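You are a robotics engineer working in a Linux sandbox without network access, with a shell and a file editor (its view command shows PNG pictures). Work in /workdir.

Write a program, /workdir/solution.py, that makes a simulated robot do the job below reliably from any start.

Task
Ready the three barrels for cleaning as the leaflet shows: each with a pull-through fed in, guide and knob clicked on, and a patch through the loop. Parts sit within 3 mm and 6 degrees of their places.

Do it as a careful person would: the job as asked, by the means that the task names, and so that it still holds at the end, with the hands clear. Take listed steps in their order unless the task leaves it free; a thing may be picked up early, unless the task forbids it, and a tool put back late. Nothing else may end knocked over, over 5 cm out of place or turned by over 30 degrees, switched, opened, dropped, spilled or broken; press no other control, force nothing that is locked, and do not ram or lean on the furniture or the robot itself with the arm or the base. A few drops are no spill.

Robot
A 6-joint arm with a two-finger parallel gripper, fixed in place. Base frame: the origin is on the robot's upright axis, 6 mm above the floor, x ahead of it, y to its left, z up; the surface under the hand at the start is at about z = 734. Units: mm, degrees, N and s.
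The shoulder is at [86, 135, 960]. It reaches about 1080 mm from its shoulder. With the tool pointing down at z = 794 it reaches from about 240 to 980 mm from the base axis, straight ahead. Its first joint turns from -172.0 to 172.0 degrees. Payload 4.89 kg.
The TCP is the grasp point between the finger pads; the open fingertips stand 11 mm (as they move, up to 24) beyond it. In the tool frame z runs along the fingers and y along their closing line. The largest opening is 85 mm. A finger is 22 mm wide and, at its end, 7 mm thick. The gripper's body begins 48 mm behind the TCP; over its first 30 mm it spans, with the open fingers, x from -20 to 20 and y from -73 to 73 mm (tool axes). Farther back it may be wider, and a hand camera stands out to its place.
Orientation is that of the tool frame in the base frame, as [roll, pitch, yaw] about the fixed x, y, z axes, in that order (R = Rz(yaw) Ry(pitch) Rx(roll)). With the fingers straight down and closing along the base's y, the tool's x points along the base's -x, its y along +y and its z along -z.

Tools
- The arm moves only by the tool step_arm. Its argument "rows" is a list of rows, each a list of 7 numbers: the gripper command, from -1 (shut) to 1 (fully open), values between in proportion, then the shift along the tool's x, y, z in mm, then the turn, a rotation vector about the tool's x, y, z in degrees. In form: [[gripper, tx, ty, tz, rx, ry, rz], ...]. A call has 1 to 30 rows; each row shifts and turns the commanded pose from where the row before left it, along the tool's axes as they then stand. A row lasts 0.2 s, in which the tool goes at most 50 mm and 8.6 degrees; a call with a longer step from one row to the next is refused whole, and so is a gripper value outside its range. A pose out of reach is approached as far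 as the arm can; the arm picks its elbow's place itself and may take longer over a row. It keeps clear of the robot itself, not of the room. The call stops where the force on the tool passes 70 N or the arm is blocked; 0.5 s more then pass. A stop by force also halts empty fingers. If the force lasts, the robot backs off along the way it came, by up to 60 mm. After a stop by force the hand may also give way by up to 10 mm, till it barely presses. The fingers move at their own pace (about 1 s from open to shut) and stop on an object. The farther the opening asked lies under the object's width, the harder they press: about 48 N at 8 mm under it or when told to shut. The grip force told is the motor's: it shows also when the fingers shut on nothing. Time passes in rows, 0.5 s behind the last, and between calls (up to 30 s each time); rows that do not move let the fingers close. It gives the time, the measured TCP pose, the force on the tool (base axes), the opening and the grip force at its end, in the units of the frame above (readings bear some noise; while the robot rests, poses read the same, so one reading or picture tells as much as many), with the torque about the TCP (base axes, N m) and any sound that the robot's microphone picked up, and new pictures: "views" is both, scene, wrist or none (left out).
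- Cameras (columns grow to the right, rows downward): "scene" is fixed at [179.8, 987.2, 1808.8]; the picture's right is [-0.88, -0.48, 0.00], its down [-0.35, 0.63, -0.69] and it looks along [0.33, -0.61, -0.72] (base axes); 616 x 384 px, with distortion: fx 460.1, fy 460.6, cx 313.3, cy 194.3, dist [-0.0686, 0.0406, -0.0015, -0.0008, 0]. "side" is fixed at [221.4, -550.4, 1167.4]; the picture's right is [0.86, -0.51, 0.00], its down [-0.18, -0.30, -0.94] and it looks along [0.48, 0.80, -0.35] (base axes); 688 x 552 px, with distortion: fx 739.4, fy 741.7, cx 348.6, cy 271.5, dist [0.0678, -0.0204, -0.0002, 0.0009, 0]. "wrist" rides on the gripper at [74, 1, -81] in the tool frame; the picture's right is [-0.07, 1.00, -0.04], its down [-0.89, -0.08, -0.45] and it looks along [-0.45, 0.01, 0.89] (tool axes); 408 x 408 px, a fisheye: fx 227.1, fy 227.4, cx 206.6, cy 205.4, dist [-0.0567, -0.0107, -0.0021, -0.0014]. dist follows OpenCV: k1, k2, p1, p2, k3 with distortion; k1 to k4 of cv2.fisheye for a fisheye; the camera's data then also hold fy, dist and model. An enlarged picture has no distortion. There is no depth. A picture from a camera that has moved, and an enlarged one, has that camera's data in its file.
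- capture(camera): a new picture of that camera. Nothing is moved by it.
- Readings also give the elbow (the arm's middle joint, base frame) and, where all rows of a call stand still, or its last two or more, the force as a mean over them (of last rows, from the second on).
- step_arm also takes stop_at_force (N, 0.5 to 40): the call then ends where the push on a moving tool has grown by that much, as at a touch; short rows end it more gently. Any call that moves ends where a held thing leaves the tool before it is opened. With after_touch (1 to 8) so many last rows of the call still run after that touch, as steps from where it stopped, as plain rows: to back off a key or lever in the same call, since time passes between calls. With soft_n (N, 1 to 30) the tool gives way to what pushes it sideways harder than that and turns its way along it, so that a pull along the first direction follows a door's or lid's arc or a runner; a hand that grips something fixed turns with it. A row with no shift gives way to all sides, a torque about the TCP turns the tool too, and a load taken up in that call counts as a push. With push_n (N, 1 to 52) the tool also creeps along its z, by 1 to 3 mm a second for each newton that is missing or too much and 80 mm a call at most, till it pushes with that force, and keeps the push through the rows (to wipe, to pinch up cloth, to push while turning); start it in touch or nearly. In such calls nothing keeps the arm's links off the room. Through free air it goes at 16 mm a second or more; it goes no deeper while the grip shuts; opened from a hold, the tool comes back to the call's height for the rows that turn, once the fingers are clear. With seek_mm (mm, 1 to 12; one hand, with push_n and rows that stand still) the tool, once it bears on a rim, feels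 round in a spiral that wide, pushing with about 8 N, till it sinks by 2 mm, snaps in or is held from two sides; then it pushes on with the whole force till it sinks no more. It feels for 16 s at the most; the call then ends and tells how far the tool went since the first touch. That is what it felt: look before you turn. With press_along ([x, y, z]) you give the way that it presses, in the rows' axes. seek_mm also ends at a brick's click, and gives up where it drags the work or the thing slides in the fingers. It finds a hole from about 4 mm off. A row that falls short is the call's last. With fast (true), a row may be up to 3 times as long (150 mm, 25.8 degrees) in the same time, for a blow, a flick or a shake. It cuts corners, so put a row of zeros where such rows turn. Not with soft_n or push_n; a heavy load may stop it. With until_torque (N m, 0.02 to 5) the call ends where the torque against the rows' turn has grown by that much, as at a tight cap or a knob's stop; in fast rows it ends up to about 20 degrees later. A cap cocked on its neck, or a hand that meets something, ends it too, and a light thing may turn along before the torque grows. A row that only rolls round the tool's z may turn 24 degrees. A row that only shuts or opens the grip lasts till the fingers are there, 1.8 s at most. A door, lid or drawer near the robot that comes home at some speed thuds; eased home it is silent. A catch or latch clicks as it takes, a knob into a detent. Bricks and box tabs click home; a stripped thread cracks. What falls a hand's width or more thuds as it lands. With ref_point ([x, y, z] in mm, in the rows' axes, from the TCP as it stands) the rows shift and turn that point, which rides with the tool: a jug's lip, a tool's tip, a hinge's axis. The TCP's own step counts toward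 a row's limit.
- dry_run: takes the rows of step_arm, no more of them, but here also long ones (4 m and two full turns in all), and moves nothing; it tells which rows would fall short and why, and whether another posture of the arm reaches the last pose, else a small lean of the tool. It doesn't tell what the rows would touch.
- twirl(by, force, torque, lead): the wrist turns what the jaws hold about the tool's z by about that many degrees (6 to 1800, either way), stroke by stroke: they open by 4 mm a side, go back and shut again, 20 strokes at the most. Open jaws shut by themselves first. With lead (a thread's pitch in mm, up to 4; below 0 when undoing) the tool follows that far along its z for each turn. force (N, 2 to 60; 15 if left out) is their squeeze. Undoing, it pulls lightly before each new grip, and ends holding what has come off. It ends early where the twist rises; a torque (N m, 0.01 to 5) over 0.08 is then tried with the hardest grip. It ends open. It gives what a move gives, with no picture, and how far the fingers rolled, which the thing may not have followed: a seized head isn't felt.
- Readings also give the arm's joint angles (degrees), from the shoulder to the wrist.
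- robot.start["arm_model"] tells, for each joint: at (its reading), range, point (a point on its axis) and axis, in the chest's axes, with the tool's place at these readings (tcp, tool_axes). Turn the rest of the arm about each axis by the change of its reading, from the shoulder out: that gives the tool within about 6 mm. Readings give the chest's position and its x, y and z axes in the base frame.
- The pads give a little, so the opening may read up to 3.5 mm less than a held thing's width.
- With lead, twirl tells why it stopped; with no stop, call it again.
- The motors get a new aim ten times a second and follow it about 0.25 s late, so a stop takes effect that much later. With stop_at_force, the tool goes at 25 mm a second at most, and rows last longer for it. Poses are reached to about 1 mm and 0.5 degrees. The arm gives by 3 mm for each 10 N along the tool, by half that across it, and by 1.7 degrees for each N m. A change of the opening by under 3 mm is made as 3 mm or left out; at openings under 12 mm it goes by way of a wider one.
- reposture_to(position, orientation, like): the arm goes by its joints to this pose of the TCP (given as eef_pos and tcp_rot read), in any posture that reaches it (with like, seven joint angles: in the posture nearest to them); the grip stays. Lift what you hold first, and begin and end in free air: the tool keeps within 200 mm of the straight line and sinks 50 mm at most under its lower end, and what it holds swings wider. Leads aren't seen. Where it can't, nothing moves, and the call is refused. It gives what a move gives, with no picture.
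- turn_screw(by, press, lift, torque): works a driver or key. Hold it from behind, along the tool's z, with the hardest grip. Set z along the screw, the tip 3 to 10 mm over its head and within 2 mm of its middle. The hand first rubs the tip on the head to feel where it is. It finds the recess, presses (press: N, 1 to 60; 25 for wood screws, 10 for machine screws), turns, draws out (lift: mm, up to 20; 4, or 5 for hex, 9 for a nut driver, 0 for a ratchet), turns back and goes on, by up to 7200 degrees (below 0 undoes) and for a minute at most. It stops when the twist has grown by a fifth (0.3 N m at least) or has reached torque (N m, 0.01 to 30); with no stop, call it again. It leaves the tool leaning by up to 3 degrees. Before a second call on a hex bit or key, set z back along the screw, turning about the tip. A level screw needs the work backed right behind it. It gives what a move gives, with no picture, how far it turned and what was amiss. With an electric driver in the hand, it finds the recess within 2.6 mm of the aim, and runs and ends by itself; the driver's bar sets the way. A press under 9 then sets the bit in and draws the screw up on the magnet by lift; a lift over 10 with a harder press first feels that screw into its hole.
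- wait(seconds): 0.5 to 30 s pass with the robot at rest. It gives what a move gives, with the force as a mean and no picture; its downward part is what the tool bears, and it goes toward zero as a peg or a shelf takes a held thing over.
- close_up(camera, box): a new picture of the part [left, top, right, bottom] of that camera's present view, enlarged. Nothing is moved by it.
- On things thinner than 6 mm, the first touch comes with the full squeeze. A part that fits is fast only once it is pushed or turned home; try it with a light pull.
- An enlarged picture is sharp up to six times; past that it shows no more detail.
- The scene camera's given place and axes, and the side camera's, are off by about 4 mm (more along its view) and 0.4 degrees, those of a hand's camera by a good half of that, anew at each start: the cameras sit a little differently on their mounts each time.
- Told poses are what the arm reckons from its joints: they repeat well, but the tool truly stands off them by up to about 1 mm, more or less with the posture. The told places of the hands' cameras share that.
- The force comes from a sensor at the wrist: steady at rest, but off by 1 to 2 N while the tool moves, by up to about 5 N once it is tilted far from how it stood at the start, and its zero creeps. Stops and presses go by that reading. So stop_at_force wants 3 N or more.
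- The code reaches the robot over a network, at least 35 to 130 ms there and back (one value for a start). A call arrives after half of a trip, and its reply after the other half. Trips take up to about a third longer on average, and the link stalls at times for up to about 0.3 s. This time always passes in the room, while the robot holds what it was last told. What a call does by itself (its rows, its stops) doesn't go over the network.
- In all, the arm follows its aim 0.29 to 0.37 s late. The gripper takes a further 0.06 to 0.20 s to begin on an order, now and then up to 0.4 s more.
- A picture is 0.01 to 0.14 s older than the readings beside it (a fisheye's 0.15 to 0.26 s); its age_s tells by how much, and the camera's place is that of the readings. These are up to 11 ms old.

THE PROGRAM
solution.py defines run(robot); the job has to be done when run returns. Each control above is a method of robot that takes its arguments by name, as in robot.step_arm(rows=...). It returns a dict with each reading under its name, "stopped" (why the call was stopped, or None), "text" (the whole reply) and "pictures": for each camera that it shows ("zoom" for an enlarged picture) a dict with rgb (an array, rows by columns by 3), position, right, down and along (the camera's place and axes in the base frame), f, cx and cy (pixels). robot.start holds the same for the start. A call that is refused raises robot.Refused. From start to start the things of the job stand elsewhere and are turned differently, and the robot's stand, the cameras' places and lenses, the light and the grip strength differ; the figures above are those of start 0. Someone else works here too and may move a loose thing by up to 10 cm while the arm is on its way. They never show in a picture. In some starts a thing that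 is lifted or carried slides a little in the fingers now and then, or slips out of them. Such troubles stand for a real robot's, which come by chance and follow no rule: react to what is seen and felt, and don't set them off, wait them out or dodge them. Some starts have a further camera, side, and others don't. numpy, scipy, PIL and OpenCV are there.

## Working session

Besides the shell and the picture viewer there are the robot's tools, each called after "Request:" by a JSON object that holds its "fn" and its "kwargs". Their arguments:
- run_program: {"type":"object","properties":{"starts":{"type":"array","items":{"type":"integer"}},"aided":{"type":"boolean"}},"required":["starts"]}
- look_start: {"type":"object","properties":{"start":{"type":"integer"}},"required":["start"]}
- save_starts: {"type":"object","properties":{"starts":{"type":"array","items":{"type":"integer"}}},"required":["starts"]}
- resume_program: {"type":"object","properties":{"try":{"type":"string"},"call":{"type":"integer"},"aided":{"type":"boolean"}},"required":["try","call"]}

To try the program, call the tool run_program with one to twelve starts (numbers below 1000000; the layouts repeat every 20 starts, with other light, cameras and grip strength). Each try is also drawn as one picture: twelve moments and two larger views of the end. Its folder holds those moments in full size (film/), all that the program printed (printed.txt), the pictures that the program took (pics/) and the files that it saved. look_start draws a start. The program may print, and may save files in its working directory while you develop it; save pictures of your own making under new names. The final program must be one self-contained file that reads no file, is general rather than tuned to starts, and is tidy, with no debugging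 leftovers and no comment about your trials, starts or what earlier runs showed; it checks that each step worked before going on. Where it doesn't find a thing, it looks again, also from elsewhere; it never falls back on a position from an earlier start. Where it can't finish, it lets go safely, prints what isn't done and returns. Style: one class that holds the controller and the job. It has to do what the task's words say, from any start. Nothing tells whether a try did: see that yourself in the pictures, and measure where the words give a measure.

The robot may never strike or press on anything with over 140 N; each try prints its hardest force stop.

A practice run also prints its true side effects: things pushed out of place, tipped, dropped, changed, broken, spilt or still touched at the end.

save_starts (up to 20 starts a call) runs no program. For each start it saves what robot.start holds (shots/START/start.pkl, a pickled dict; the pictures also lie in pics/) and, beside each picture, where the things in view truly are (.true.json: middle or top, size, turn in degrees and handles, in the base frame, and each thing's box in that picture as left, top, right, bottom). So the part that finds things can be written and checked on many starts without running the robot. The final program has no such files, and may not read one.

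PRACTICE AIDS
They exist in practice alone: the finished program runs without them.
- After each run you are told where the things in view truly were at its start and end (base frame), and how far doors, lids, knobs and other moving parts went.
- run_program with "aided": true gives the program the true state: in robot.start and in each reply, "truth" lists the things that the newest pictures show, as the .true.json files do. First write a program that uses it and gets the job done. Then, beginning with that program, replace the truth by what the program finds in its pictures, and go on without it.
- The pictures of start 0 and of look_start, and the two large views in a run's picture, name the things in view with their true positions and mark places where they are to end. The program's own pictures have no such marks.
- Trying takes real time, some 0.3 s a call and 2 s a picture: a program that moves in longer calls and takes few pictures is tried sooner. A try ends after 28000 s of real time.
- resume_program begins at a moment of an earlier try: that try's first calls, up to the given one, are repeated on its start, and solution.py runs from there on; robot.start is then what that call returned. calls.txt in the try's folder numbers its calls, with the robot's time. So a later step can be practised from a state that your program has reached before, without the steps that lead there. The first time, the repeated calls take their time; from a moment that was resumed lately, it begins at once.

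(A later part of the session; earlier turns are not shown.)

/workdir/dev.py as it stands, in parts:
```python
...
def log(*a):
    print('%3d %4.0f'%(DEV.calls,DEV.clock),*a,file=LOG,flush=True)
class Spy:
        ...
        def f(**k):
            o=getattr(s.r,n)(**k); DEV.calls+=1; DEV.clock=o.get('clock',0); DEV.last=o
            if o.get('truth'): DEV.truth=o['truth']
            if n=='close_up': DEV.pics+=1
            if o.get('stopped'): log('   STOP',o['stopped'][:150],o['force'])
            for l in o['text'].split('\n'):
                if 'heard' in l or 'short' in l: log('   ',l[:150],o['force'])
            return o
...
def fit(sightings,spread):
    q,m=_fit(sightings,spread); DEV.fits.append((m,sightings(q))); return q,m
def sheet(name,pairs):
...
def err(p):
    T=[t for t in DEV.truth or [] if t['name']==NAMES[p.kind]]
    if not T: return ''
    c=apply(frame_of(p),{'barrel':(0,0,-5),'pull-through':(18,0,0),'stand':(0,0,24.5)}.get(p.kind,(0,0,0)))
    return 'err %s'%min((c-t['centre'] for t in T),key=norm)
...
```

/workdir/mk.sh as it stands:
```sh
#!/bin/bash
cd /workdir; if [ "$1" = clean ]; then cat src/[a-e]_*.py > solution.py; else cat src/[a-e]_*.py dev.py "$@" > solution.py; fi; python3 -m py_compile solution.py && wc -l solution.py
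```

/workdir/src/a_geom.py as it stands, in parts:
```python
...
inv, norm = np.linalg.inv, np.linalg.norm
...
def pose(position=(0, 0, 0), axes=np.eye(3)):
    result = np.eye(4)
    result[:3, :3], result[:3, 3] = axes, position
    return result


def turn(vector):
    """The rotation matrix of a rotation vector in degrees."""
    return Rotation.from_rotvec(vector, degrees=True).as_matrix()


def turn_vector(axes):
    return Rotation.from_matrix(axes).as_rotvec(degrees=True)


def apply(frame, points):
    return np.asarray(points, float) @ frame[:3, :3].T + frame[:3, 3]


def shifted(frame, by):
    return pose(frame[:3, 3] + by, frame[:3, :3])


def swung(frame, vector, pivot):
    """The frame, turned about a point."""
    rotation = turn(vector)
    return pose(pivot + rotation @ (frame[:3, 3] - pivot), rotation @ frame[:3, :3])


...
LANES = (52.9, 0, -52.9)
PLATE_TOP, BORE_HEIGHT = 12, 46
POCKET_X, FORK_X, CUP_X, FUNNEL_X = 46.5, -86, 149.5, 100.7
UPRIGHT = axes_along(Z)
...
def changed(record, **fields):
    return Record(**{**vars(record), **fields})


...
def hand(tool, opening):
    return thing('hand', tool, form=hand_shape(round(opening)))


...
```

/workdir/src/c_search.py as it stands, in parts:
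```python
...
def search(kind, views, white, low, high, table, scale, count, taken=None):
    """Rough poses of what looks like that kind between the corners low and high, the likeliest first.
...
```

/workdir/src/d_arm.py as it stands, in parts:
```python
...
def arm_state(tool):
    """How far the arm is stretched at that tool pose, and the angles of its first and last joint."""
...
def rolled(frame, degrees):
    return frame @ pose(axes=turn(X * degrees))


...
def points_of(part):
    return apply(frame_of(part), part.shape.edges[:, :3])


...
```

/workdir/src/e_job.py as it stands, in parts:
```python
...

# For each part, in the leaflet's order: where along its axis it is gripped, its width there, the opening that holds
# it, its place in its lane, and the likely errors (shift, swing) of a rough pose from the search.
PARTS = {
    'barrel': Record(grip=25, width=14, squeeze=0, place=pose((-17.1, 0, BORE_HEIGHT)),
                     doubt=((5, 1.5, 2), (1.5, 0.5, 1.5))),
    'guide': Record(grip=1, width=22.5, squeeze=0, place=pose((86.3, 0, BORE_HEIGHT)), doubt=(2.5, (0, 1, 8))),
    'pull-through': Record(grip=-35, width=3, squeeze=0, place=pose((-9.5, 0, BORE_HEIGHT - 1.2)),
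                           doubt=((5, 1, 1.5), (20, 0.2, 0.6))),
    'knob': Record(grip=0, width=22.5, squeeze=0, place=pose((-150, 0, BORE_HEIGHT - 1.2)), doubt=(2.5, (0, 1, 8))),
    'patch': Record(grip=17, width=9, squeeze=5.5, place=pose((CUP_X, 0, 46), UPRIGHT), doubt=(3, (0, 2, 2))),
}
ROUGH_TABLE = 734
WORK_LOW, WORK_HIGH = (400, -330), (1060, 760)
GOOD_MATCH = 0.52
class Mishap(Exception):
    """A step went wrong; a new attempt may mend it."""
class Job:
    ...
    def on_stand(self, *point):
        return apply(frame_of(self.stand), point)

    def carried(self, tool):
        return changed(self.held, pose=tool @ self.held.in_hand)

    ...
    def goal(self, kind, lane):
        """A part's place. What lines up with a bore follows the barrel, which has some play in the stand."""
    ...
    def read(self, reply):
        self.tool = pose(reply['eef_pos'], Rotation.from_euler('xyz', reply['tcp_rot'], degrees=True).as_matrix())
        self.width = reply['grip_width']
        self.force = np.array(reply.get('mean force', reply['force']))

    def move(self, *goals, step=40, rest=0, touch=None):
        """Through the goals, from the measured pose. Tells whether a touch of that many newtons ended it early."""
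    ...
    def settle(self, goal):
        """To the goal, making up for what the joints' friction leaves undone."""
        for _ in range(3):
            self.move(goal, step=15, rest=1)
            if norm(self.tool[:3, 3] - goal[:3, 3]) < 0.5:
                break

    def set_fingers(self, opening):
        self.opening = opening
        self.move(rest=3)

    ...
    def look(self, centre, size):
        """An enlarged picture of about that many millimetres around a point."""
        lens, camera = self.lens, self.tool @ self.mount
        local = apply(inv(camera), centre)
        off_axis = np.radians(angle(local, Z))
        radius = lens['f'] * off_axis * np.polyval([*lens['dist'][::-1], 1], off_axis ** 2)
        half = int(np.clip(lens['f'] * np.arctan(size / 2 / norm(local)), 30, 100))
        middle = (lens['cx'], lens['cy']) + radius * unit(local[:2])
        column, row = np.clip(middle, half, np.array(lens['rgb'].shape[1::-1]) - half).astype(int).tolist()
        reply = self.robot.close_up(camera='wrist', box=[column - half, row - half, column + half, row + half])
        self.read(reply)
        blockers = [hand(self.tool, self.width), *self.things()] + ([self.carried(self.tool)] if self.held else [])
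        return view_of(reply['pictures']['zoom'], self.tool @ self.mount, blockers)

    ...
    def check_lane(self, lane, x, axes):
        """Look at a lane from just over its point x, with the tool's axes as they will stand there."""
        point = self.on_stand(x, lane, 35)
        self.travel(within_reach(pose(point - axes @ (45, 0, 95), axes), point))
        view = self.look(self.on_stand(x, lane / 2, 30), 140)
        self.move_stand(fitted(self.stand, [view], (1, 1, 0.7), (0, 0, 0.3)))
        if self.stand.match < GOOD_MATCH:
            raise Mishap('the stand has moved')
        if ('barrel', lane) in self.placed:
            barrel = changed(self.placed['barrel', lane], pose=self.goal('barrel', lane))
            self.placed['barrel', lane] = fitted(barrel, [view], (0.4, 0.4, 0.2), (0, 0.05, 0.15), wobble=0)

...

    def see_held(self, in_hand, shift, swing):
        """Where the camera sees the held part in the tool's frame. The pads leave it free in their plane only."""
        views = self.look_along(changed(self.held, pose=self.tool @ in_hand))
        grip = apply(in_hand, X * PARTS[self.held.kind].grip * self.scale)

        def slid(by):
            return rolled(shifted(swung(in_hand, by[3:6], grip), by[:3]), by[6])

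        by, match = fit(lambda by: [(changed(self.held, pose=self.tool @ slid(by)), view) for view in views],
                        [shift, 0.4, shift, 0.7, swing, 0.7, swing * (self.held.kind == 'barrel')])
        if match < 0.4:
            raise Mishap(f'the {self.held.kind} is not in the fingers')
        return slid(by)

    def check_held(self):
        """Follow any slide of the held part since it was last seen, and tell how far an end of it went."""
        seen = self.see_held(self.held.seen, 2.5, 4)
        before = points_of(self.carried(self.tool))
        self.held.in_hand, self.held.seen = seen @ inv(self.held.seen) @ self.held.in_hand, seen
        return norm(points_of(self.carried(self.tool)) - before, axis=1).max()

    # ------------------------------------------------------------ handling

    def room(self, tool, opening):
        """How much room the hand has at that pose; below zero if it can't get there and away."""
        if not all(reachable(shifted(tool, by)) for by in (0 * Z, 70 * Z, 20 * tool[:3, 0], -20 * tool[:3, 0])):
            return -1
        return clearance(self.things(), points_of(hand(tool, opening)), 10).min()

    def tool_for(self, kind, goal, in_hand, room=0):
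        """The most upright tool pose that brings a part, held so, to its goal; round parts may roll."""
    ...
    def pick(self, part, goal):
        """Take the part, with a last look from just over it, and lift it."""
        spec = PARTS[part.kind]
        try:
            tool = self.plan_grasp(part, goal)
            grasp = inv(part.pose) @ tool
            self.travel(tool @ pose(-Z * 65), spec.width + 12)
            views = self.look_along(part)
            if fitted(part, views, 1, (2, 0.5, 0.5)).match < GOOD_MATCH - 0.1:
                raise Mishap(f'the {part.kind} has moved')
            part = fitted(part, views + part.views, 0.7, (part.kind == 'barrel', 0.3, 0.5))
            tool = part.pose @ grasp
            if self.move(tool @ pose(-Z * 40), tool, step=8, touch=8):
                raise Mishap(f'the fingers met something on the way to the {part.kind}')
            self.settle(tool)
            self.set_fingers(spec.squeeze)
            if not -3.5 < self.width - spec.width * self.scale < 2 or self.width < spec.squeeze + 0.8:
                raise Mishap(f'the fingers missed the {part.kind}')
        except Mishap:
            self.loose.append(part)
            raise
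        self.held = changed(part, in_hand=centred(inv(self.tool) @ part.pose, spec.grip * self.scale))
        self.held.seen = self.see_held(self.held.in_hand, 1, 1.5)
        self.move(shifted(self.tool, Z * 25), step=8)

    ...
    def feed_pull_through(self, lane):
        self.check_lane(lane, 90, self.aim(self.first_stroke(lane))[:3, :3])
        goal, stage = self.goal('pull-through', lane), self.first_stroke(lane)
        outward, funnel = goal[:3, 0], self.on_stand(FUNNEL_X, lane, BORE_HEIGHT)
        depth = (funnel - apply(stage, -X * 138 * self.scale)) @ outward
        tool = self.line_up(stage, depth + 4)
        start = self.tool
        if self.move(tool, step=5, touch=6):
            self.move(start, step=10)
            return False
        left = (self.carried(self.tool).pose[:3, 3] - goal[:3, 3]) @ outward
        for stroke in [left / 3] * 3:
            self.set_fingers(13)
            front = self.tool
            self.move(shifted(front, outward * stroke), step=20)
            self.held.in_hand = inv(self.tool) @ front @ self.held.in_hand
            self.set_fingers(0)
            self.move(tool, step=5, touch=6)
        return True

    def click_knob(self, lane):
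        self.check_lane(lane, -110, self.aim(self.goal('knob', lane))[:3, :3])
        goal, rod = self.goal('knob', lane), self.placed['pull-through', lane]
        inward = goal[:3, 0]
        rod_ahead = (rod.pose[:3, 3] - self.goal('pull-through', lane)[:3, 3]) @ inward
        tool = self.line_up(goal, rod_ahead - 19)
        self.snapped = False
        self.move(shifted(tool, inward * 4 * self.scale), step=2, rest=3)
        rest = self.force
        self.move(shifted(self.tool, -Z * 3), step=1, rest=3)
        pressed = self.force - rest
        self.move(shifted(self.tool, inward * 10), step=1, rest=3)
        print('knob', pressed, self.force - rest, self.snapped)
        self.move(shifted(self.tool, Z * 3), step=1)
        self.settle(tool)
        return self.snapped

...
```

```bash
cd /workdir && cat dev.py off.py mont.py
```

```text
# ================================================================ development harness
import pickle, time, traceback, os
np.set_printoptions(precision=1, suppress=True, linewidth=200)
NAMES={'stand':'cleaning stand','barrel':'pistol barrel','pull-through':'pull-through','guide':'bore guide','knob':'pull knob','patch':'rolled patch'}
LOG=open('log.txt','w'); DEV=Record(calls=0,pics=0,truth=None,n=0,clock=0,fits=[])
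def log(*a):
    print('%3d %4.0f'%(DEV.calls,DEV.clock),*a,file=LOG,flush=True)
class Spy:
    def __init__(s,r): s.r=r; s.start=r.start; s.Refused=r.Refused
    def __getattr__(s,n):
        def f(**k):
            o=getattr(s.r,n)(**k); DEV.calls+=1; DEV.clock=o.get('clock',0); DEV.last=o
            if o.get('truth'): DEV.truth=o['truth']
            if n=='close_up': DEV.pics+=1
            if o.get('stopped'): log('   STOP',o['stopped'][:150],o['force'])
            for l in o['text'].split('\n'):
                if 'heard' in l or 'short' in l: log('   ',l[:150],o['force'])
            return o
        return f
_view_of=view_of
def view_of(picture,camera,blockers):
    v=_view_of(picture,camera,blockers); v.rgb=picture['rgb']; return v
_fit=fit
def fit(sightings,spread):
    q,m=_fit(sightings,spread); DEV.fits.append((m,sightings(q))); return q,m
def sheet(name,pairs):
    ims=[]
    for part,v in pairs:
        im=v.rgb.copy(); p,t=visible_edges(part,v)
        for u in np.rint(project(v,apply(frame_of(part),p))).astype(int): im[u[1],u[0]]=(255,0,255)
        ims.append(cv2.resize(im,(408,408)))
    DEV.n+=1; f='d%03d_%s'%(DEV.n,name)
    if ims: cv2.imwrite(f+'.png',np.hstack(ims)[...,::-1])
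    lite=lambda t:(t.kind,t.pose,t.scale)
    pickle.dump([(lite(p),dict(rgb=cv2.imencode('.png',v.rgb)[1],f=v.f,cx=v.centre[0],cy=v.centre[1]),v.camera,[lite(b)+(2*b.shape.solids[0].frame[1,3]-7.5,) for b in v.blockers if b.name is not p.name]) for p,v in pairs],open(f+'.pkl','wb'))
    return f
def err(p):
    T=[t for t in DEV.truth or [] if t['name']==NAMES[p.kind]]
    if not T: return ''
    c=apply(frame_of(p),{'barrel':(0,0,-5),'pull-through':(18,0,0),'stand':(0,0,24.5)}.get(p.kind,(0,0,0)))
    return 'err %s'%min((c-t['centre'] for t in T),key=norm)
def short(P): return '%s %s'%(P[:3,3],turn_vector(P[:3,:3]))
class Dev(Job):
    def find_stand(s):
        r=super().find_stand(); log('stand',short(s.stand.pose),'%.3f %.2f'%(s.stand.scale,s.stand.match)); return r
    def calibrate(s):
        DEV.fits=[]; m=s.mount
        try: super().calibrate()
        finally: log('calib',short(s.stand.pose),'%.3f'%s.scale,['%.2f'%f[0] for f in DEV.fits],short(inv(m)@s.mount),err(s.stand),sheet('cal',sum((f[1] for f in DEV.fits),[])))
    def take_stock(s,kind,*a,**k):
        super().take_stock(kind,*a,**k); log('stock',kind,*['%s %.2f'%(p.pose[:3,3],p.match) for p in s.loose if p.kind==kind])
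    def inspect(s,part,*a,**k):
        DEV.fits=[]; r=super().inspect(part,*a,**k); m,pr=max(DEV.fits,key=lambda f:f[0]); p=pr[0][0] if pr else part
        log('inspect',part.kind,p.pose[:3,3],['%.2f'%f[0] for f in DEV.fits],'by',short(inv(part.pose)@p.pose),err(p),sheet('ins',pr)); return r
    def check_lane(s,lane,*a):
        DEV.fits=[]; P=s.stand.pose
        try: super().check_lane(lane,*a)
        finally:
            if DEV.fits: log(' lane',['%.2f'%f[0] for f in DEV.fits],short(inv(P)@s.stand.pose),*(['barrel',short(inv(s.goal('barrel',lane))@s.placed['barrel',lane].pose)] if ('barrel',lane) in s.placed else []),sheet('lane',sum((f[1] for f in DEV.fits[-2:]),[])))
    def see_held(s,in_hand,*a):
        DEV.fits=[]; r=in_hand
        try: r=super().see_held(in_hand,*a); return r
        finally: log(' held','%.2f'%DEV.fits[-1][0],'w',s.width,(r-in_hand)[:3,3],turn_vector(r[:3,:3]@in_hand[:3,:3].T),err(s.carried(s.tool)),sheet('held',DEV.fits[-1][1]))
    def plan_grasp(s,part,goal):
        t=time.process_time(); r=super().plan_grasp(part,goal); log(' grasp',(inv(r)@part.pose)[:3,3],'tilt %.0f roll %.0f stretch %.0f room %.1f  %.1fs'%(tilt_of(r),arm_state(r).roll,arm_state(r).stretch,s.room(r,PARTS[part.kind].width+12),time.process_time()-t)); return r
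    def at_goal(s,part,lane):
        r=super().at_goal(part,lane); log('AT',part.kind,lane,short(inv(s.goal(part.kind,lane))@part.pose),r); return r
    def install(s,kind,lane):
        log('=====',kind,lane)
        lite=lambda t:(t.kind,t.pose,t.scale)
        pickle.dump(dict(mount=s.mount,white=s.white,opening=s.opening,lens=s.lens,stand=lite(s.stand),loose=[lite(p) for p in s.loose],placed={k:lite(p) for k,p in s.placed.items()}),open('state%d.pkl'%DEV.calls,'wb'))
        return super().install(kind,lane)
def run(robot):
    t=time.time()
    try: Dev(Spy(robot)).run()
    except Exception as e: log(traceback.format_exc()); print('EXC',repr(e))
    print('calls',DEV.calls,'pics',DEV.pics,'real %.0f cpu %.0f'%(time.time()-t,time.process_time()))
import pickle, json, time, glob, sys, os
from PIL import Image
for f in sorted(glob.glob('/workdir/src/[a-e]_*.py')): exec(compile(open(f).read(),f,'exec'))
np.set_printoptions(precision=2, suppress=True, linewidth=200)
def L(f): return pickle.load(open(f,'rb'))
def V(f,corr=np.eye(4),w=None):
    z=L(f); tool=pose(z['p'],z['R'])
    v=view_of(z,camera_of(z)@corr,[] if w is None else [hand(tool,w)]); v.rgb=z['rgb']; v.tool=tool; return v
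def draw(pairs,k=2,label=None):
    ims={}
    for part,v in pairs:
        key=id(v.tone)
        if key not in ims: ims[key]=cv2.resize(v.rgb if hasattr(v,'rgb') else np.clip(np.exp(v.tone)-50,0,255).astype(np.uint8),None,fx=k,fy=k,interpolation=cv2.INTER_CUBIC)
        if part is None: continue
        p,t=visible_edges(part,v)
        for u in project(v,apply(frame_of(part),p)): cv2.circle(ims[key],tuple(int(x) for x in np.rint(((u+.5)*k-.5)*16)),16,(255,0,255),-1,cv2.LINE_AA,4)
    out=list(ims.values())
    if label: cv2.putText(out[0],label,(3,16),0,0.55,(255,0,0),2)
    return out
def show(ims,cols=2,size=None):
    size=size or ims[0].shape[1]
    ims=[cv2.resize(i,(size,round(i.shape[0]*size/i.shape[1])),interpolation=cv2.INTER_AREA) for i in ims]
    h=max(i.shape[0] for i in ims); ims=[np.pad(i,((0,h-i.shape[0]),(0,0),(0,0))) for i in ims]
    while len(ims)%cols: ims.append(ims[0]*0)
    Image.fromarray(np.vstack([np.hstack(ims[i:i+cols]) for i in range(0,len(ims),cols)])).save('/workdir/v/m.png')
STARTS=[0,2,3,5,6,8,10,11,14,15,16,19]
import sys,glob,numpy as np,cv2,os
from PIL import Image
def mont(files,out,cols=4,size=408):
    t=[]
    for f in files:
        im=np.array(Image.open(f).convert('RGB')); h,w=im.shape[:2]; k=size/max(h,w)
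        im=cv2.resize(im,(round(w*k),round(h*k)),interpolation=cv2.INTER_AREA if k<1 else cv2.INTER_CUBIC); 
        cv2.putText(im,os.path.basename(f)[:-4],(3,14),0,0.5,(255,255,0),1); t.append(im)
    H=max(i.shape[0] for i in t)
    t=[np.pad(i,((0,H-i.shape[0]),(0,size-i.shape[1]),(0,0))) for i in t]
    while len(t)%cols: t.append(np.zeros_like(t[0]))
    Image.fromarray(np.vstack([np.hstack(t[i:i+cols]) for i in range(0,len(t),cols)])).save(out)
if __name__=='__main__':
    mont(sys.argv[3:],'/workdir/v/m.png',int(sys.argv[1]),int(sys.argv[2]))
```

```bash
cd /workdir && python3 - <<'E'
import re
s=open('src/e_job.py').read()
s=s.replace("""row + half])
        self.read(reply)
""","""row + half])
""")
open('src/e_job.py','w').write(s)
s=open('dev.py').read()
s=s.replace("DEV.clock=o.get('clock',0)","DEV.clock=o.get('clock',DEV.clock)")
s=s.replace("""            if n=='close_up': DEV.pics+=1
""","""            if n=='close_up': DEV.pics+=1
            if 'joint angles' in o:
                T=pose(o['eef_pos'],Rotation.from_euler('xyz',o['tcp_rot'],degrees=True).as_matrix()); a=arm_state(T); j=o['joint angles']
                if abs(a.roll-j[-1])>3 or abs(a.swivel-j[0])>3: log('   IK?',j,a)
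""")
open('dev.py','w').write(s)
E
./mk.sh
```

```text
1105 solution.py
```

Request:
{"fn": "run_program", "kwargs": {"starts": [3], "aided": true}}

```text
start 3: the program ran to its end; ended at 385 s after 279 calls; force stops 0; side effects: pt cable0 is still touched; picture: runs/019_start3/film.png
truly, at the start (base frame, mm): cleaning stand middle [792.0, 230.0, 766.0], turned -79.0 degrees; pistol barrel middle [688.0, 510.0, 764.0], turned -76.0 degrees; pull-through middle [606.0, 156.0, 765.0], turned 2.0 degrees; rolled patch middle [697.0, -60.0, 775.0], turned 39.0 degrees; pistol barrel middle [735.0, 522.0, 764.0], turned -76.0 degrees; pull-through middle [635.0, 157.0, 765.0], turned 2.0 degrees; rolled patch middle [698.0, -84.0, 775.0], turned 176.0 degrees; pistol barrel middle [783.0, 533.0, 764.0], turned -76.0 degrees; pull-through middle [663.0, 158.0, 765.0], turned 2.0 degrees; rolled patch middle [695.0, -141.0, 775.0], turned -44.0 degrees; bore guide middle [813.0, -119.0, 761.0], turned 83.0 degrees; pull knob middle [611.0, 551.0, 762.0], turned -177.0 degrees; bore guide middle [866.0, -105.0, 760.0], turned -81.0 degrees; pull knob middle [614.0, 488.0, 762.0], turned -177.0 degrees; bore guide middle [920.0, -97.0, 760.0], turned -81.0 degrees; pull knob middle [617.0, 426.0, 762.0], turned -177.0 degrees
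truly, at the end (base frame, mm): cleaning stand middle [792.0, 230.0, 766.0], turned -79.0 degrees; pistol barrel middle [837.0, 256.0, 781.0], turned -79.0 degrees; pull-through middle [870.0, 87.0, 781.0], turned 7.0 degrees; rolled patch middle [697.0, -60.0, 775.0], turned 39.0 degrees; pistol barrel middle [789.0, 246.0, 780.0], turned -79.0 degrees; pull-through middle [636.0, 157.0, 765.0], turned 2.0 degrees; rolled patch middle [698.0, -84.0, 775.0], turned 176.0 degrees; pistol barrel middle [741.0, 236.0, 780.0], turned -78.0 degrees; pull-through middle [664.0, 158.0, 765.0], turned 2.0 degrees; rolled patch middle [695.0, -141.0, 775.0], turned -44.0 degrees; bore guide middle [855.0, 163.0, 785.0], turned -168.0 degrees; pull knob middle [611.0, 551.0, 762.0], turned -177.0 degrees; bore guide middle [808.0, 153.0, 786.0], turned -77.0 degrees; pull knob middle [614.0, 488.0, 762.0], turned -177.0 degrees; bore guide middle [760.0, 143.0, 786.0], turned -112.0 degrees; pull knob middle [617.0, 426.0, 762.0], turned -177.0 degrees
EXC Mishap('stopped in row 3: the held thing left the tool; the commanded pose is now the measured one')
calls 279 pics 116 real 289 cpu 22
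```

```bash
cd /workdir && cut -c1-190 runs/019_start3/log.txt | awk '!/IK\?/ || n++<3'
```

```text
 16   20 stand [794.  230.  743.2] [  0.    0.  -78.8] 0.921 0.80
 25   37 calib [792.4 232.  742.4] [  0.    0.  -78.5] 0.924 ['0.82', '0.91'] [ 0.4 -1.9 -0.9] [-0.1  0.2 -0.2] err [ 0.4  2.  -0.9] d001_cal
 25   37 stock barrel [735.6 523.3 767. ] 0.84 [688.  511.6 766.7] 0.81 [783.  535.3 767. ] 0.88
 25   37 stock guide [ 814.2 -118.6  759.8] 0.88 [ 867.2 -104.6  759.2] 0.85 [921.3 -95.6 759.3] 0.83
 25   37 stock pull-through [634.9 173.3 763.4] 0.78 [662.8 174.6 763.2] 0.74 [606.8 172.3 763.6] 0.77
 25   37 stock knob [611.2 549.8 763.5] 0.82 [614.6 489.5 759.2] 0.76 [617.6 426.5 759.4] 0.78
 25   37 stock patch [ 695.7 -141.2  776.3] 0.83 [698.3 -83.8 773.6] 0.81 [697.5 -60.3 773.6] 0.80
 25   37 ===== barrel 52.9
 31   52 inspect barrel [688.2 511.5 767.5] ['0.85'] by [0.1 0.1 0.9] [ 0.5 -0.1 -0.1] err [ 0.2  1.5 -1.1] d002_ins
 31   52  grasp [-23.1  -0.   18.2] tilt 0 roll -76 stretch 693 room 10.0  0.0s
 40   62  held 0.77 w 12.1 [-0.2  0.  -0.4] [-0.  -0.1 -0. ] err [-0.6  1.5 -1. ] d003_held
 44   68  lane ['0.88'] [ 0.2 -0.1  0.1] [ 0.  0. -0.] d004_lane
 47   70  held 0.69 w 12.1 [ 0.2 -0.   0.2] [ 1.1  0.5 -0.1] err [-0.1  1.8 -1.3] d005_held
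 50   72  held 0.73 w 12.1 [-0.1  0.2  0.2] [-1.3  0.  -0. ] err [ 0.6  1.1 -1.3] d006_held
 55   78  held 0.77 w 12.1 [0.2 0.1 0.3] [-0.5  0.6 -0.1] err [ 0.   1.2 -1.6] d007_held
 64   88 inspect barrel [837.5 257.6 783.6] ['0.84'] by [-0.5  0.7 -1.1] [ 0.3  0.1 -0.3] err [ 0.5  1.5 -1. ] d008_ins
 64   88 AT barrel 52.9 [-0.5  0.5 -1.4] [-0.1 -0.7 -0.2] True
 64   88 ===== barrel 0
 70   96 inspect barrel [735.4 523.1 767.5] ['0.86'] by [ 0.2 -0.3  0.5] [-2.6 -0.4 -0.5] err [ 0.4  1.1 -1.1] d009_ins
 70   96  grasp [-23.1   0.   18.2] tilt 1 roll -77 stretch 736 room 10.0  0.0s
 80  108  held 0.80 w 12.1 [-0.4  0.  -0.3] [-0.3  0.2  0. ] err [-0.1  1.  -1.1] d010_held
 84  113  lane ['0.76'] [0.1 0.  0.4] [ 0.  0. -0.] d011_lane
 87  115  held 0.71 w 12.1 [ 0.2 -0.1  0.1] [ 0.7  0.3 -0.1] err [ 0.9  1.3 -1.7] d012_held
 90  117  held 0.74 w 12.1 [-0.1  0.1  0. ] [-0.7 -0.1  0. ] err [ 0.3  1.  -1.7] d013_held
 97  125  held 0.77 w 12.1 [ 0.1  0.1 -0.6] [-0.6 -0.3 -0.1] err [-0.2  1.4 -2.1] d014_held
106  136 inspect barrel [789.3 247.4 783.4] ['0.86'] by [-0.2 -0.4 -2.7] [ 0.6 -0.7 -0.2] err [ 0.3  1.4 -1.2] d015_ins
106  136 AT barrel 0 [-0.2  0.1 -2. ] [-0.  -0.5 -0.1] True
106  136 ===== barrel -52.9
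112  143 inspect barrel [782.8 534.7 767.3] ['0.84'] by [ 0.4 -0.4  0.3] [-0.6 -0.2 -0.1] err [-0.2  1.7 -1.3] d016_ins
112  143  grasp [-23.1   0.   18.2] tilt 1 roll -77 stretch 782 room 10.0  0.0s
120  152  held 0.79 w 12.1 [-0.2  0.2 -0.1] [-0.3  0.2 -0.1] err [ 0.   2.  -1.1] d017_held
124  158  lane ['0.71'] [-0.   0.2  0.2] [0.  0.  0.1] d018_lane
127  159  held 0.75 w 12.1 [ 0.2 -0.1  1.1] [0.3 1.1 0. ] err [-0.1  1.3 -1.8] d019_held
130  162  held 0.77 w 12.1 [-0.1  0.1  0.1] [-0.4  0.1  0.1] err [ 0.7  1.5 -2.8] d020_held
137  170  held 0.76 w 12.1 [ 0.1  0.2 -1.6] [-0.4 -1.2 -0.1] err [-0.1  1.5 -3.3] d021_held
146  180 inspect barrel [742.3 237.7 783.6] ['0.85'] by [-0.1  0.6 -3.3] [ 0.6 -1.3 -0.3] err [ 0.3  0.6 -1. ] d022_ins
146  180 AT barrel -52.9 [ 0.1  0.8 -2. ] [-0.1 -0.4 -0.3] True
146  180 ===== guide 52.9
150  190 inspect guide [ 814.3 -118.3  759.4] ['0.89', '0.67'] by [ 0.3 -0.2 -0.4] [ 0.  -0.6  0.3] err [ 1.3  0.7 -1.6] d023_ins
150  190  grasp [ 0.9  0.  18.6] tilt 0 roll -123 stretch 655 room 10.0  0.0s
158  201  held 0.84 w 20.5 [-0.3  0.1 -0.1] [-0.   0.4 -0.1] err [ 1.1  0.8 -1.6] d024_held
162  210  lane ['0.78', '0.74'] [-0.3 -0.2 -0.8] [ 0.  0. -0.] barrel [-0.6 -0.   0. ] [-0. -0. -0.] d025_lane
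164  212  held 0.81 w 20.5 [-0.  -0.   0.1] [0.  0.  0.1] err [ 0.1  1.5 -1.3] d026_held
166  215  held 0.81 w 20.5 [ 0.2 -0.  -0.3] [ 0.  -0.2  0.1] err [ 0.9  1.1 -1.4] d027_held
170  221     heard: snap [2.4, -3.0, -1.0]
178  234 inspect guide [855.9 164.2 784.6] ['0.92', '0.70'] by [0.6 0.2 0.3] [-0.  -0.1  0.1] err [ 0.9  1.2 -1.4] d028_ins
178  234 AT guide 52.9 [ 0.   0.1 -0.3] [-0.  -0.4  0. ] True
178  234 ===== guide 0
182  243 inspect guide [ 867.4 -104.5  759.3] ['0.85', '0.64'] by [ 0.  -0.2  0.2] [0.  0.3 0.1] err [ 1.4  0.5 -0.7] d029_ins
182  243  grasp [-0.9 -0.  17.9] tilt 0 roll 64 stretch 705 room 10.0  0.0s
188  252  held 0.83 w 20.5 [0.2 0.1 0.1] [0.  0.4 0.1] err [ 0.7  0.6 -0.7] d030_held
192  261  lane ['0.78', '0.83'] [0.3 0.1 0.9] [ 0.  0. -0.] barrel [ 0.3 -0.4 -0.1] [ 0.   0.  -0.1] d031_lane
194  263  held 0.93 w 20.5 [ 0.3  0.  -0.4] [-0.  -0.1 -0.2] err [ 0.3  2.3 -1.2] d032_held
196  266  held 0.87 w 20.5 [-0. -0.  0.] [-0.  -0.1 -0. ] err [-0.1  1.6 -0.6] d033_held
200  273     heard: snap [-0.3, -0.3, -2.5]
208  286 inspect guide [808.6 153.4 784.5] ['0.89', '0.71'] by [ 0.5  0.3 -0.6] [ 0.  -0.7 -0.2] err [ 0.6  0.4 -1.5] d034_ins
208  286 AT guide 0 [ 0.   0.8 -1.1] [-0.  -0.4  0. ] True
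208  286 ===== guide -52.9
212  294 inspect guide [921.2 -95.4 759.5] ['0.86', '0.65'] by [0.3 0.1 0.2] [-0.   0.3 -0.1] err [ 1.2  0.6 -0.5] d035_ins
212  294  grasp [ 0.9  0.  18.6] tilt 0 roll -114 stretch 758 room 10.0  0.0s
218  304  held 0.85 w 20.5 [-0.6  0.1  0.2] [-0.   0.4 -0.2] err [ 0.3  0.6 -0.6] d036_held
222  312  lane ['0.82', '0.77'] [-0.4  0.2 -0.3] [0. 0. 0.] barrel [-0.2  0.3 -0. ] [-0. -0. -0.] d037_lane
224  314  held 0.84 w 20.5 [ 0. -0. -0.] [0.  0.  0.2] err [ 0.6  1.6 -0.6] d038_held
226  317  held 0.82 w 20.5 [ 0.3 -0.  -0.4] [ 0.  -0.   0.1] err [-0.   1.7 -0.3] d039_held
228  322     heard: snap [1.6, -1.8, 0.3]
236  334 inspect guide [761.  144.2 784.3] ['0.88', '0.69'] by [ 0.9  0.1 -0.7] [-0.  -0.2 -0. ] err [ 1.   1.2 -1.7] d040_ins
236  334 AT guide -52.9 [ 0.5  0.1 -1. ] [-0.1 -0.3  0.4] True
236  334 ===== pull-through 52.9
244  341 inspect pull-through [606.5 172.4 763.3] ['0.85'] by [-0.  -0.2 -0.3] [-7.1 -0.   0. ] err [ 1.2 -0.3 -1.6] d041_ins
244  341  grasp [-32.3   0.   18.1] tilt 1 roll 95 stretch 478 room 4.5  0.0s
256  354  held 0.43 w 2.5 [0.2 0.1 1.5] [ 0.   1.9 -0. ] err [ 0.8 -0.2 -1.7] d042_held
260  360  lane ['0.75', '0.74'] [ 0.   0.  -0.6] [ 0.   0.  -0.1] barrel [-0.6  0.  -0. ] [ 0. -0.  0.] d043_lane
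264  362  held 0.64 w 2.5 [1.4 0.  9.3] [0.  6.3 0. ] err [ 1.2  0.8 -1.8] d044_held
268  365  held 0.60 w 2.5 [-0.6 -0.1 -0.8] [ 0.  -2.9  0.2] err [  1.4  -0.  -12.3] d045_held
279  385    STOP stopped in row 3: the held thing left the tool; the commanded pose is now the measured one [0.0, -0.6, 0.4]
279  385 Traceback (most recent call last):
  File "solution.py", line 1103, in run
    try: Dev(Spy(robot)).run()
         ~~~~~~~~~~~~~~~~~~~^^
  File "solution.py", line 1019, in run
    self.install(kind, lane)
    ~~~~~~~~~~~~^^^^^^^^^^^^
  File "solution.py", line 1100, in install
    return super().install(kind,lane)
           ~~~~~~~~~~~~~~~^^^^^^^^^^^
  File "solution.py", line 1003, in install
    if not step(lane):
           ~~~~^^^^^^
  File "solution.py", line 974, in feed_pull_through
    self.move(tool, step=5, touch=6)
    ~~~~~~~~~^^^^^^^^^^^^^^^^^^^^^^^
  File "solution.py", line 614, in move
    raise Mishap(reply['stopped'])
<run_path>.Mishap: stopped in row 3: the held thing left the tool; the commanded pose is now the measured one
```

View /workdir/runs/019_start3/film.png

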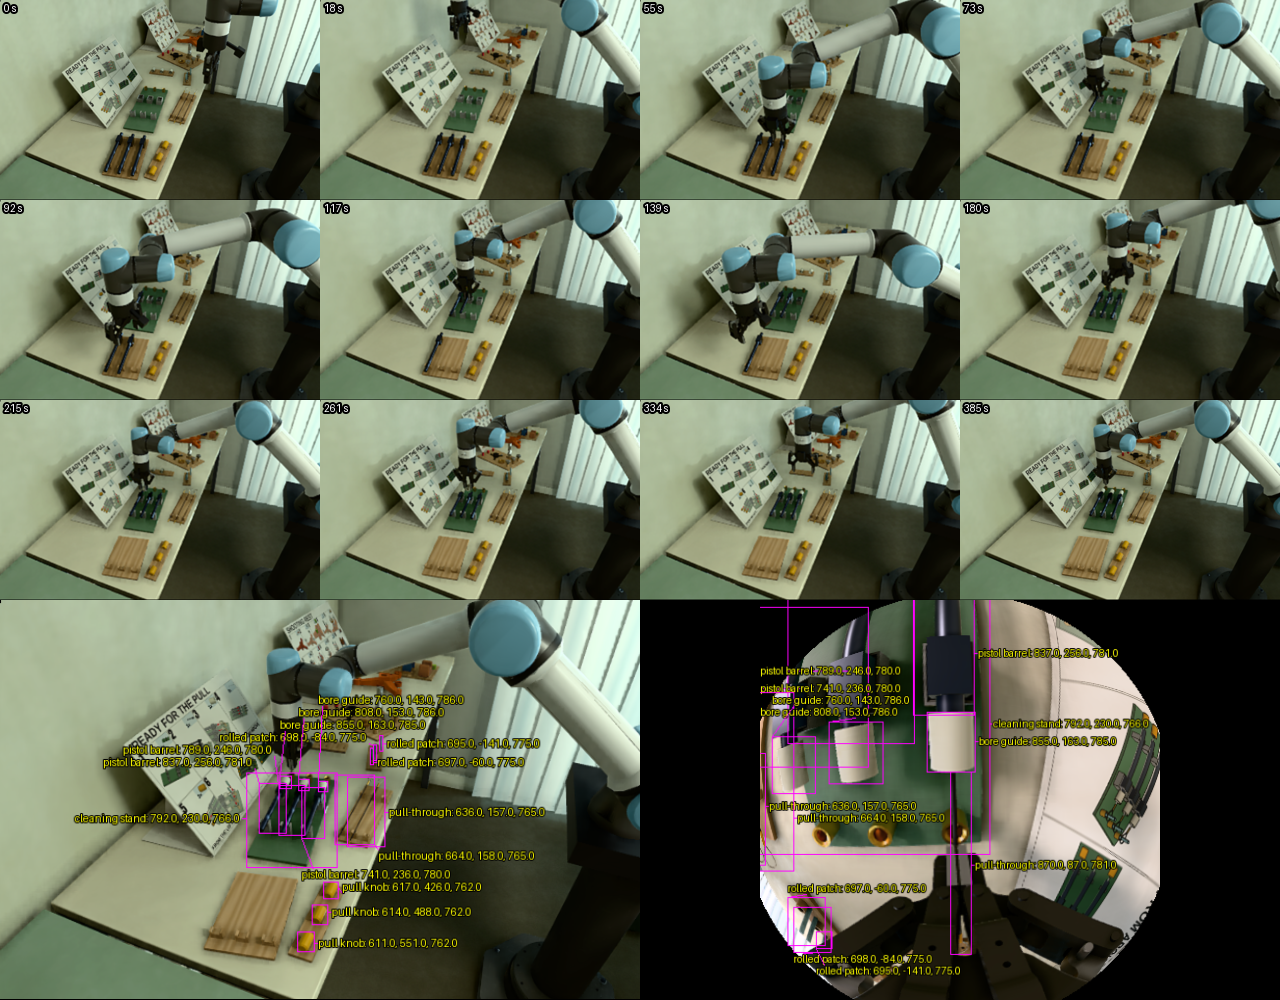

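```bash
cd /workdir && python3 mont.py 1 1224 runs/019_start3/d04{2,4,5}_held.png && sed -n 128,138p runs/019_start3/calls.txt | cut -c1-220; sed -n 262,280p runs/019_start3/calls.txt | cut -c1-220
```

```text
128 162.2 s step_arm
129 162.2 s close_up
130 162.3 s close_up
131 163.6 s step_arm
132 164.8 s step_arm
133 165.9 s step_arm
134 167.8 s step_arm
135 169.6 s step_arm
136 169.7 s close_up
137 169.8 s close_up
138 171.4 s step_arm
262 361.9 s close_up
263 362.0 s close_up
264 362.1 s close_up
265 364.9 s step_arm
266 365.0 s close_up
267 365.1 s close_up
268 365.2 s close_up
269 366.5 s step_arm
270 367.6 s step_arm
271 371.8 s step_arm
272 373.3 s step_arm
273 374.7 s step_arm
274 376.4 s step_arm
275 379.2 s step_arm
276 380.7 s step_arm
277 382.1 s step_arm
278 383.9 s step_arm
279 385.0 s step_arm
```

View /workdir/v/m.png

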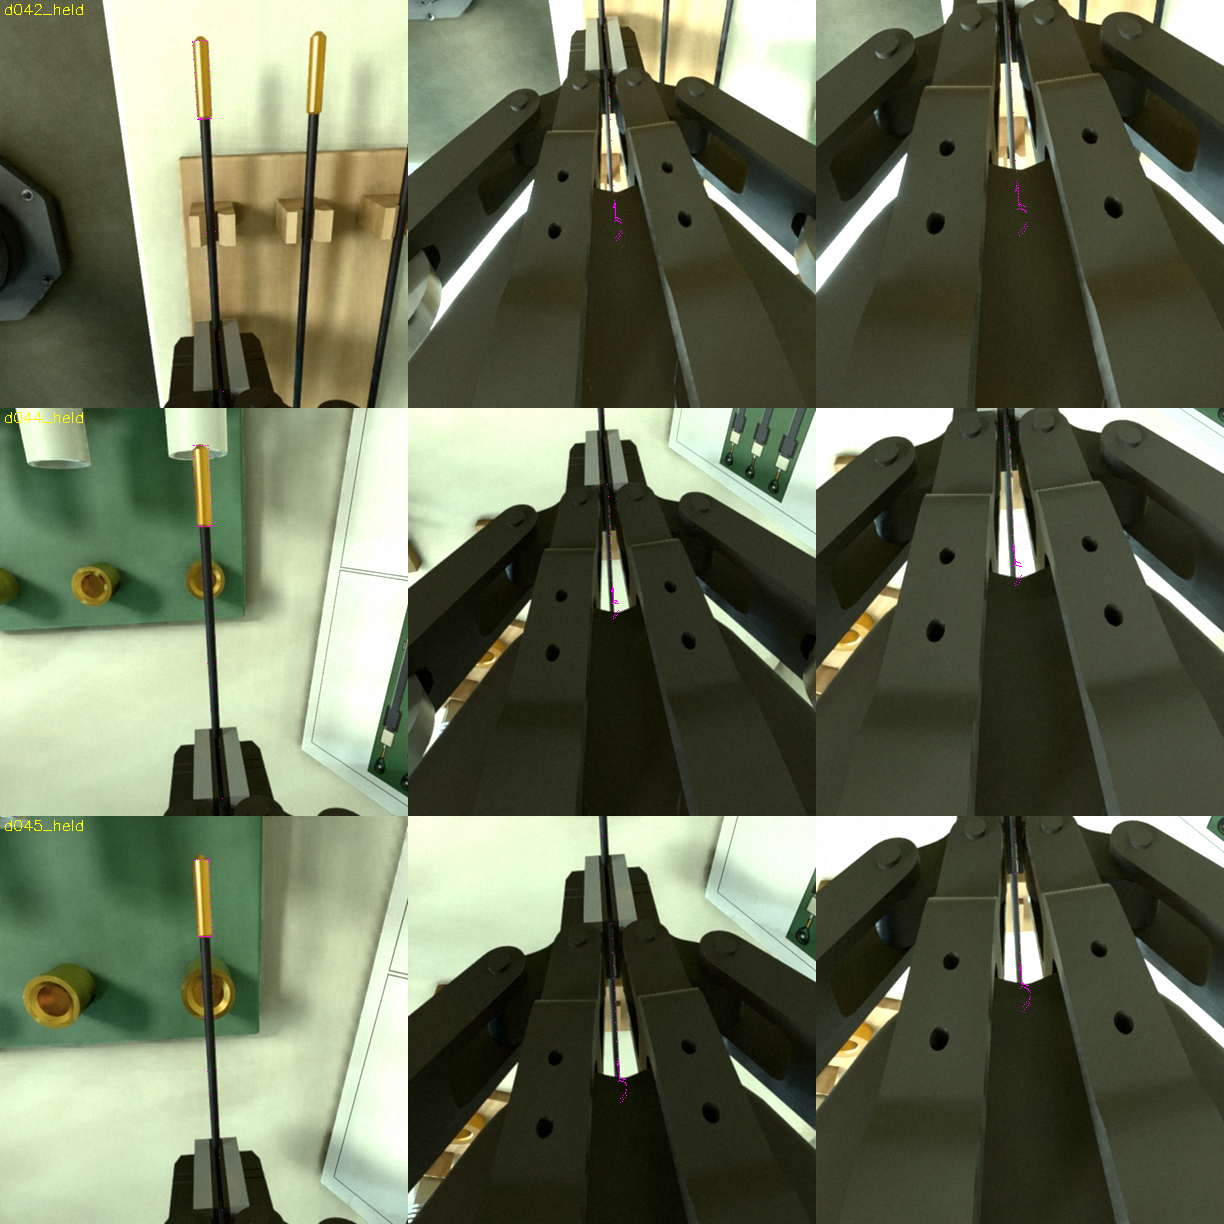

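```bash
cd /workdir && python3 - <<'E'
s=open('src/e_job.py').read()
def rep(a,b):
    global s
    assert s.count(a)==1,(s.count(a),a)
    s=s.replace(a,b)
def between(a,b,new):
    global s
    i=s.index(a); j=s.index(b,i); s=s[:i]+new+s[j:]
between("# For each part, in the leaflet","ROUGH_TABLE",'''# For each part, in the leaflet's order: where along its axis it is gripped, its width there, the opening that holds
# it, its place in its lane, and the likely errors (shift, swing) of a rough pose from the search.
BORE = pose((0, 0, 44.7), turn(Y * -0.5))
PARTS = {
    'barrel': Record(grip=25, width=14, squeeze=0, place=BORE @ pose((-17.1, 0, 0)),
                     doubt=((5, 1.5, 2), (1.5, 0.5, 1.5))),
    'guide': Record(grip=1, width=22.5, squeeze=0, place=BORE @ pose((86.3, 0, 0)), doubt=(2.5, (0, 1, 8))),
    'pull-through': Record(grip=-35, width=3, squeeze=0, place=BORE @ pose((-9.5, 0, -1)),
                           doubt=((5, 1, 1.5), (20, 0.2, 0.6))),
    'knob': Record(grip=0, width=22.5, squeeze=0, place=BORE @ pose((-150, 0, -1)), doubt=(2.5, (0, 1, 8))),
    'patch': Record(grip=17, width=9, squeeze=5.5, place=pose((CUP_X, 0, 46), UPRIGHT), doubt=(3, (0, 2, 2))),
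}
''')
rep("(1, 1, 0.7), (0, 0, 0.3)","(1, 1, 0), (0, 0, 0.3)")
rep("(0.4, 0.4, 0.2), (0, 0.05, 0.15)","(0.4, 0.4, 0), (0, 0, 0.15)")
between("    def see_held(","    # ------------------------------------------------------------ handling",'''    def see_held(self, in_hand, shift, swing):
        """Where the held part is seen in the tool's frame, and whether that looks other than the given pose.

        Only its side towards the camera shows, and the pads leave it free in their own plane only.
        """
        form, points = self.held.shape, points_of(changed(self.held, pose=in_hand))
        ahead = points[:, 0] > -18
        front = changed(self.held, shape=changed(form, edges=form.edges[ahead]))
        low, high = points[ahead].min(0), points[ahead].max(0)
        view = self.look(apply(self.tool, (low + high) / 2), norm(high - low) + 15)
        grip = apply(in_hand, X * PARTS[front.kind].grip * self.scale)

        def slid(by):
            return changed(front, pose=self.tool @ rolled(shifted(swung(in_hand, by[3:6], grip), by[:3]), by[6]))

        spread = np.array([shift, 0.4, shift, 0.7, swing, 0.7, swing * (front.kind == 'barrel')])
        by, match = fit(lambda by: [(slid(by), view)], spread)
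        _, match_in_place = fit(lambda by: [(slid(by), view)], spread * 0.02)
        if match < 0.4:
            raise Mishap(f'the {front.kind} is not in the fingers')
        return inv(self.tool) @ slid(by).pose, match > match_in_place + 0.04

    def check_held(self):
        """Follow any slide of the held part since it was last seen, and tell whether there was one."""
        seen, slid = self.see_held(self.held.seen, 2.5, 4)
        if slid:
            self.held.in_hand, self.held.seen = seen @ inv(self.held.seen) @ self.held.in_hand, seen
        return slid

''')
rep("self.held.seen = self.see_held(self.held.in_hand, 1, 1.5)","self.held.seen, _ = self.see_held(self.held.in_hand, 0.7, 0.7)")
between("        left = (self.carried","    def click_knob",'''        left = (self.carried(self.tool).pose[:3, 3] - goal[:3, 3]) @ outward
        front = shifted(tool, Z * (funnel[2] - 8 - points_of(hand(tool, 3))[:, 2].min()))
        for _ in range(3):
            self.set_fingers(13)
            self.settle(shifted(front, outward * left / 3 - Z * 1.2))
            self.set_fingers(0)
            self.move(front, step=5, touch=6)
        self.held.in_hand = inv(self.tool) @ goal
        return True

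''')
rep("self.on_stand(FUNNEL_X, lane, BORE_HEIGHT)","self.on_stand(*apply(BORE, (FUNNEL_X, lane, 0)))")
open('src/e_job.py','w').write(s)
s=open('src/a_geom.py').read()
rep("PLATE_TOP, BORE_HEIGHT = 12, 46","PLATE_TOP = 12")
open('src/a_geom.py','w').write(s)
s=open('dev.py').read()
between("    def see_held(","    def plan_grasp",'''    def see_held(s,in_hand,*a):
        DEV.fits=[]; r=in_hand; sl=None
        try: r,sl=super().see_held(in_hand,*a); return r,sl
        finally: log(' held',*['%.2f'%f[0] for f in DEV.fits],'SLID' if sl and a[0]>1 else '','w',s.width,(r-in_hand)[:3,3],turn_vector(r[:3,:3]@in_hand[:3,:3].T),err(s.carried(s.tool)),sheet('held',DEV.fits[0][1]))
''')
open('dev.py','w').write(s)
open('ed.py','w').write('''class Ed:
    def __init__(s,f): s.f='/workdir/'+f; s.s=open(s.f).read()
    def __enter__(s): return s
    def __exit__(s,t,*a):
        if t is None: open(s.f,'w').write(s.s)
    def rep(s,a,b):
        assert s.s.count(a)==1,(s.s.count(a),a)
        s.s=s.s.replace(a,b)
    def between(s,a,b,new):
        i=s.s.index(a); j=s.s.index(b,i) if b else len(s.s); s.s=s.s[:i]+new+s.s[j:]
''')
E
./mk.sh
```

```text
1114 solution.py
```

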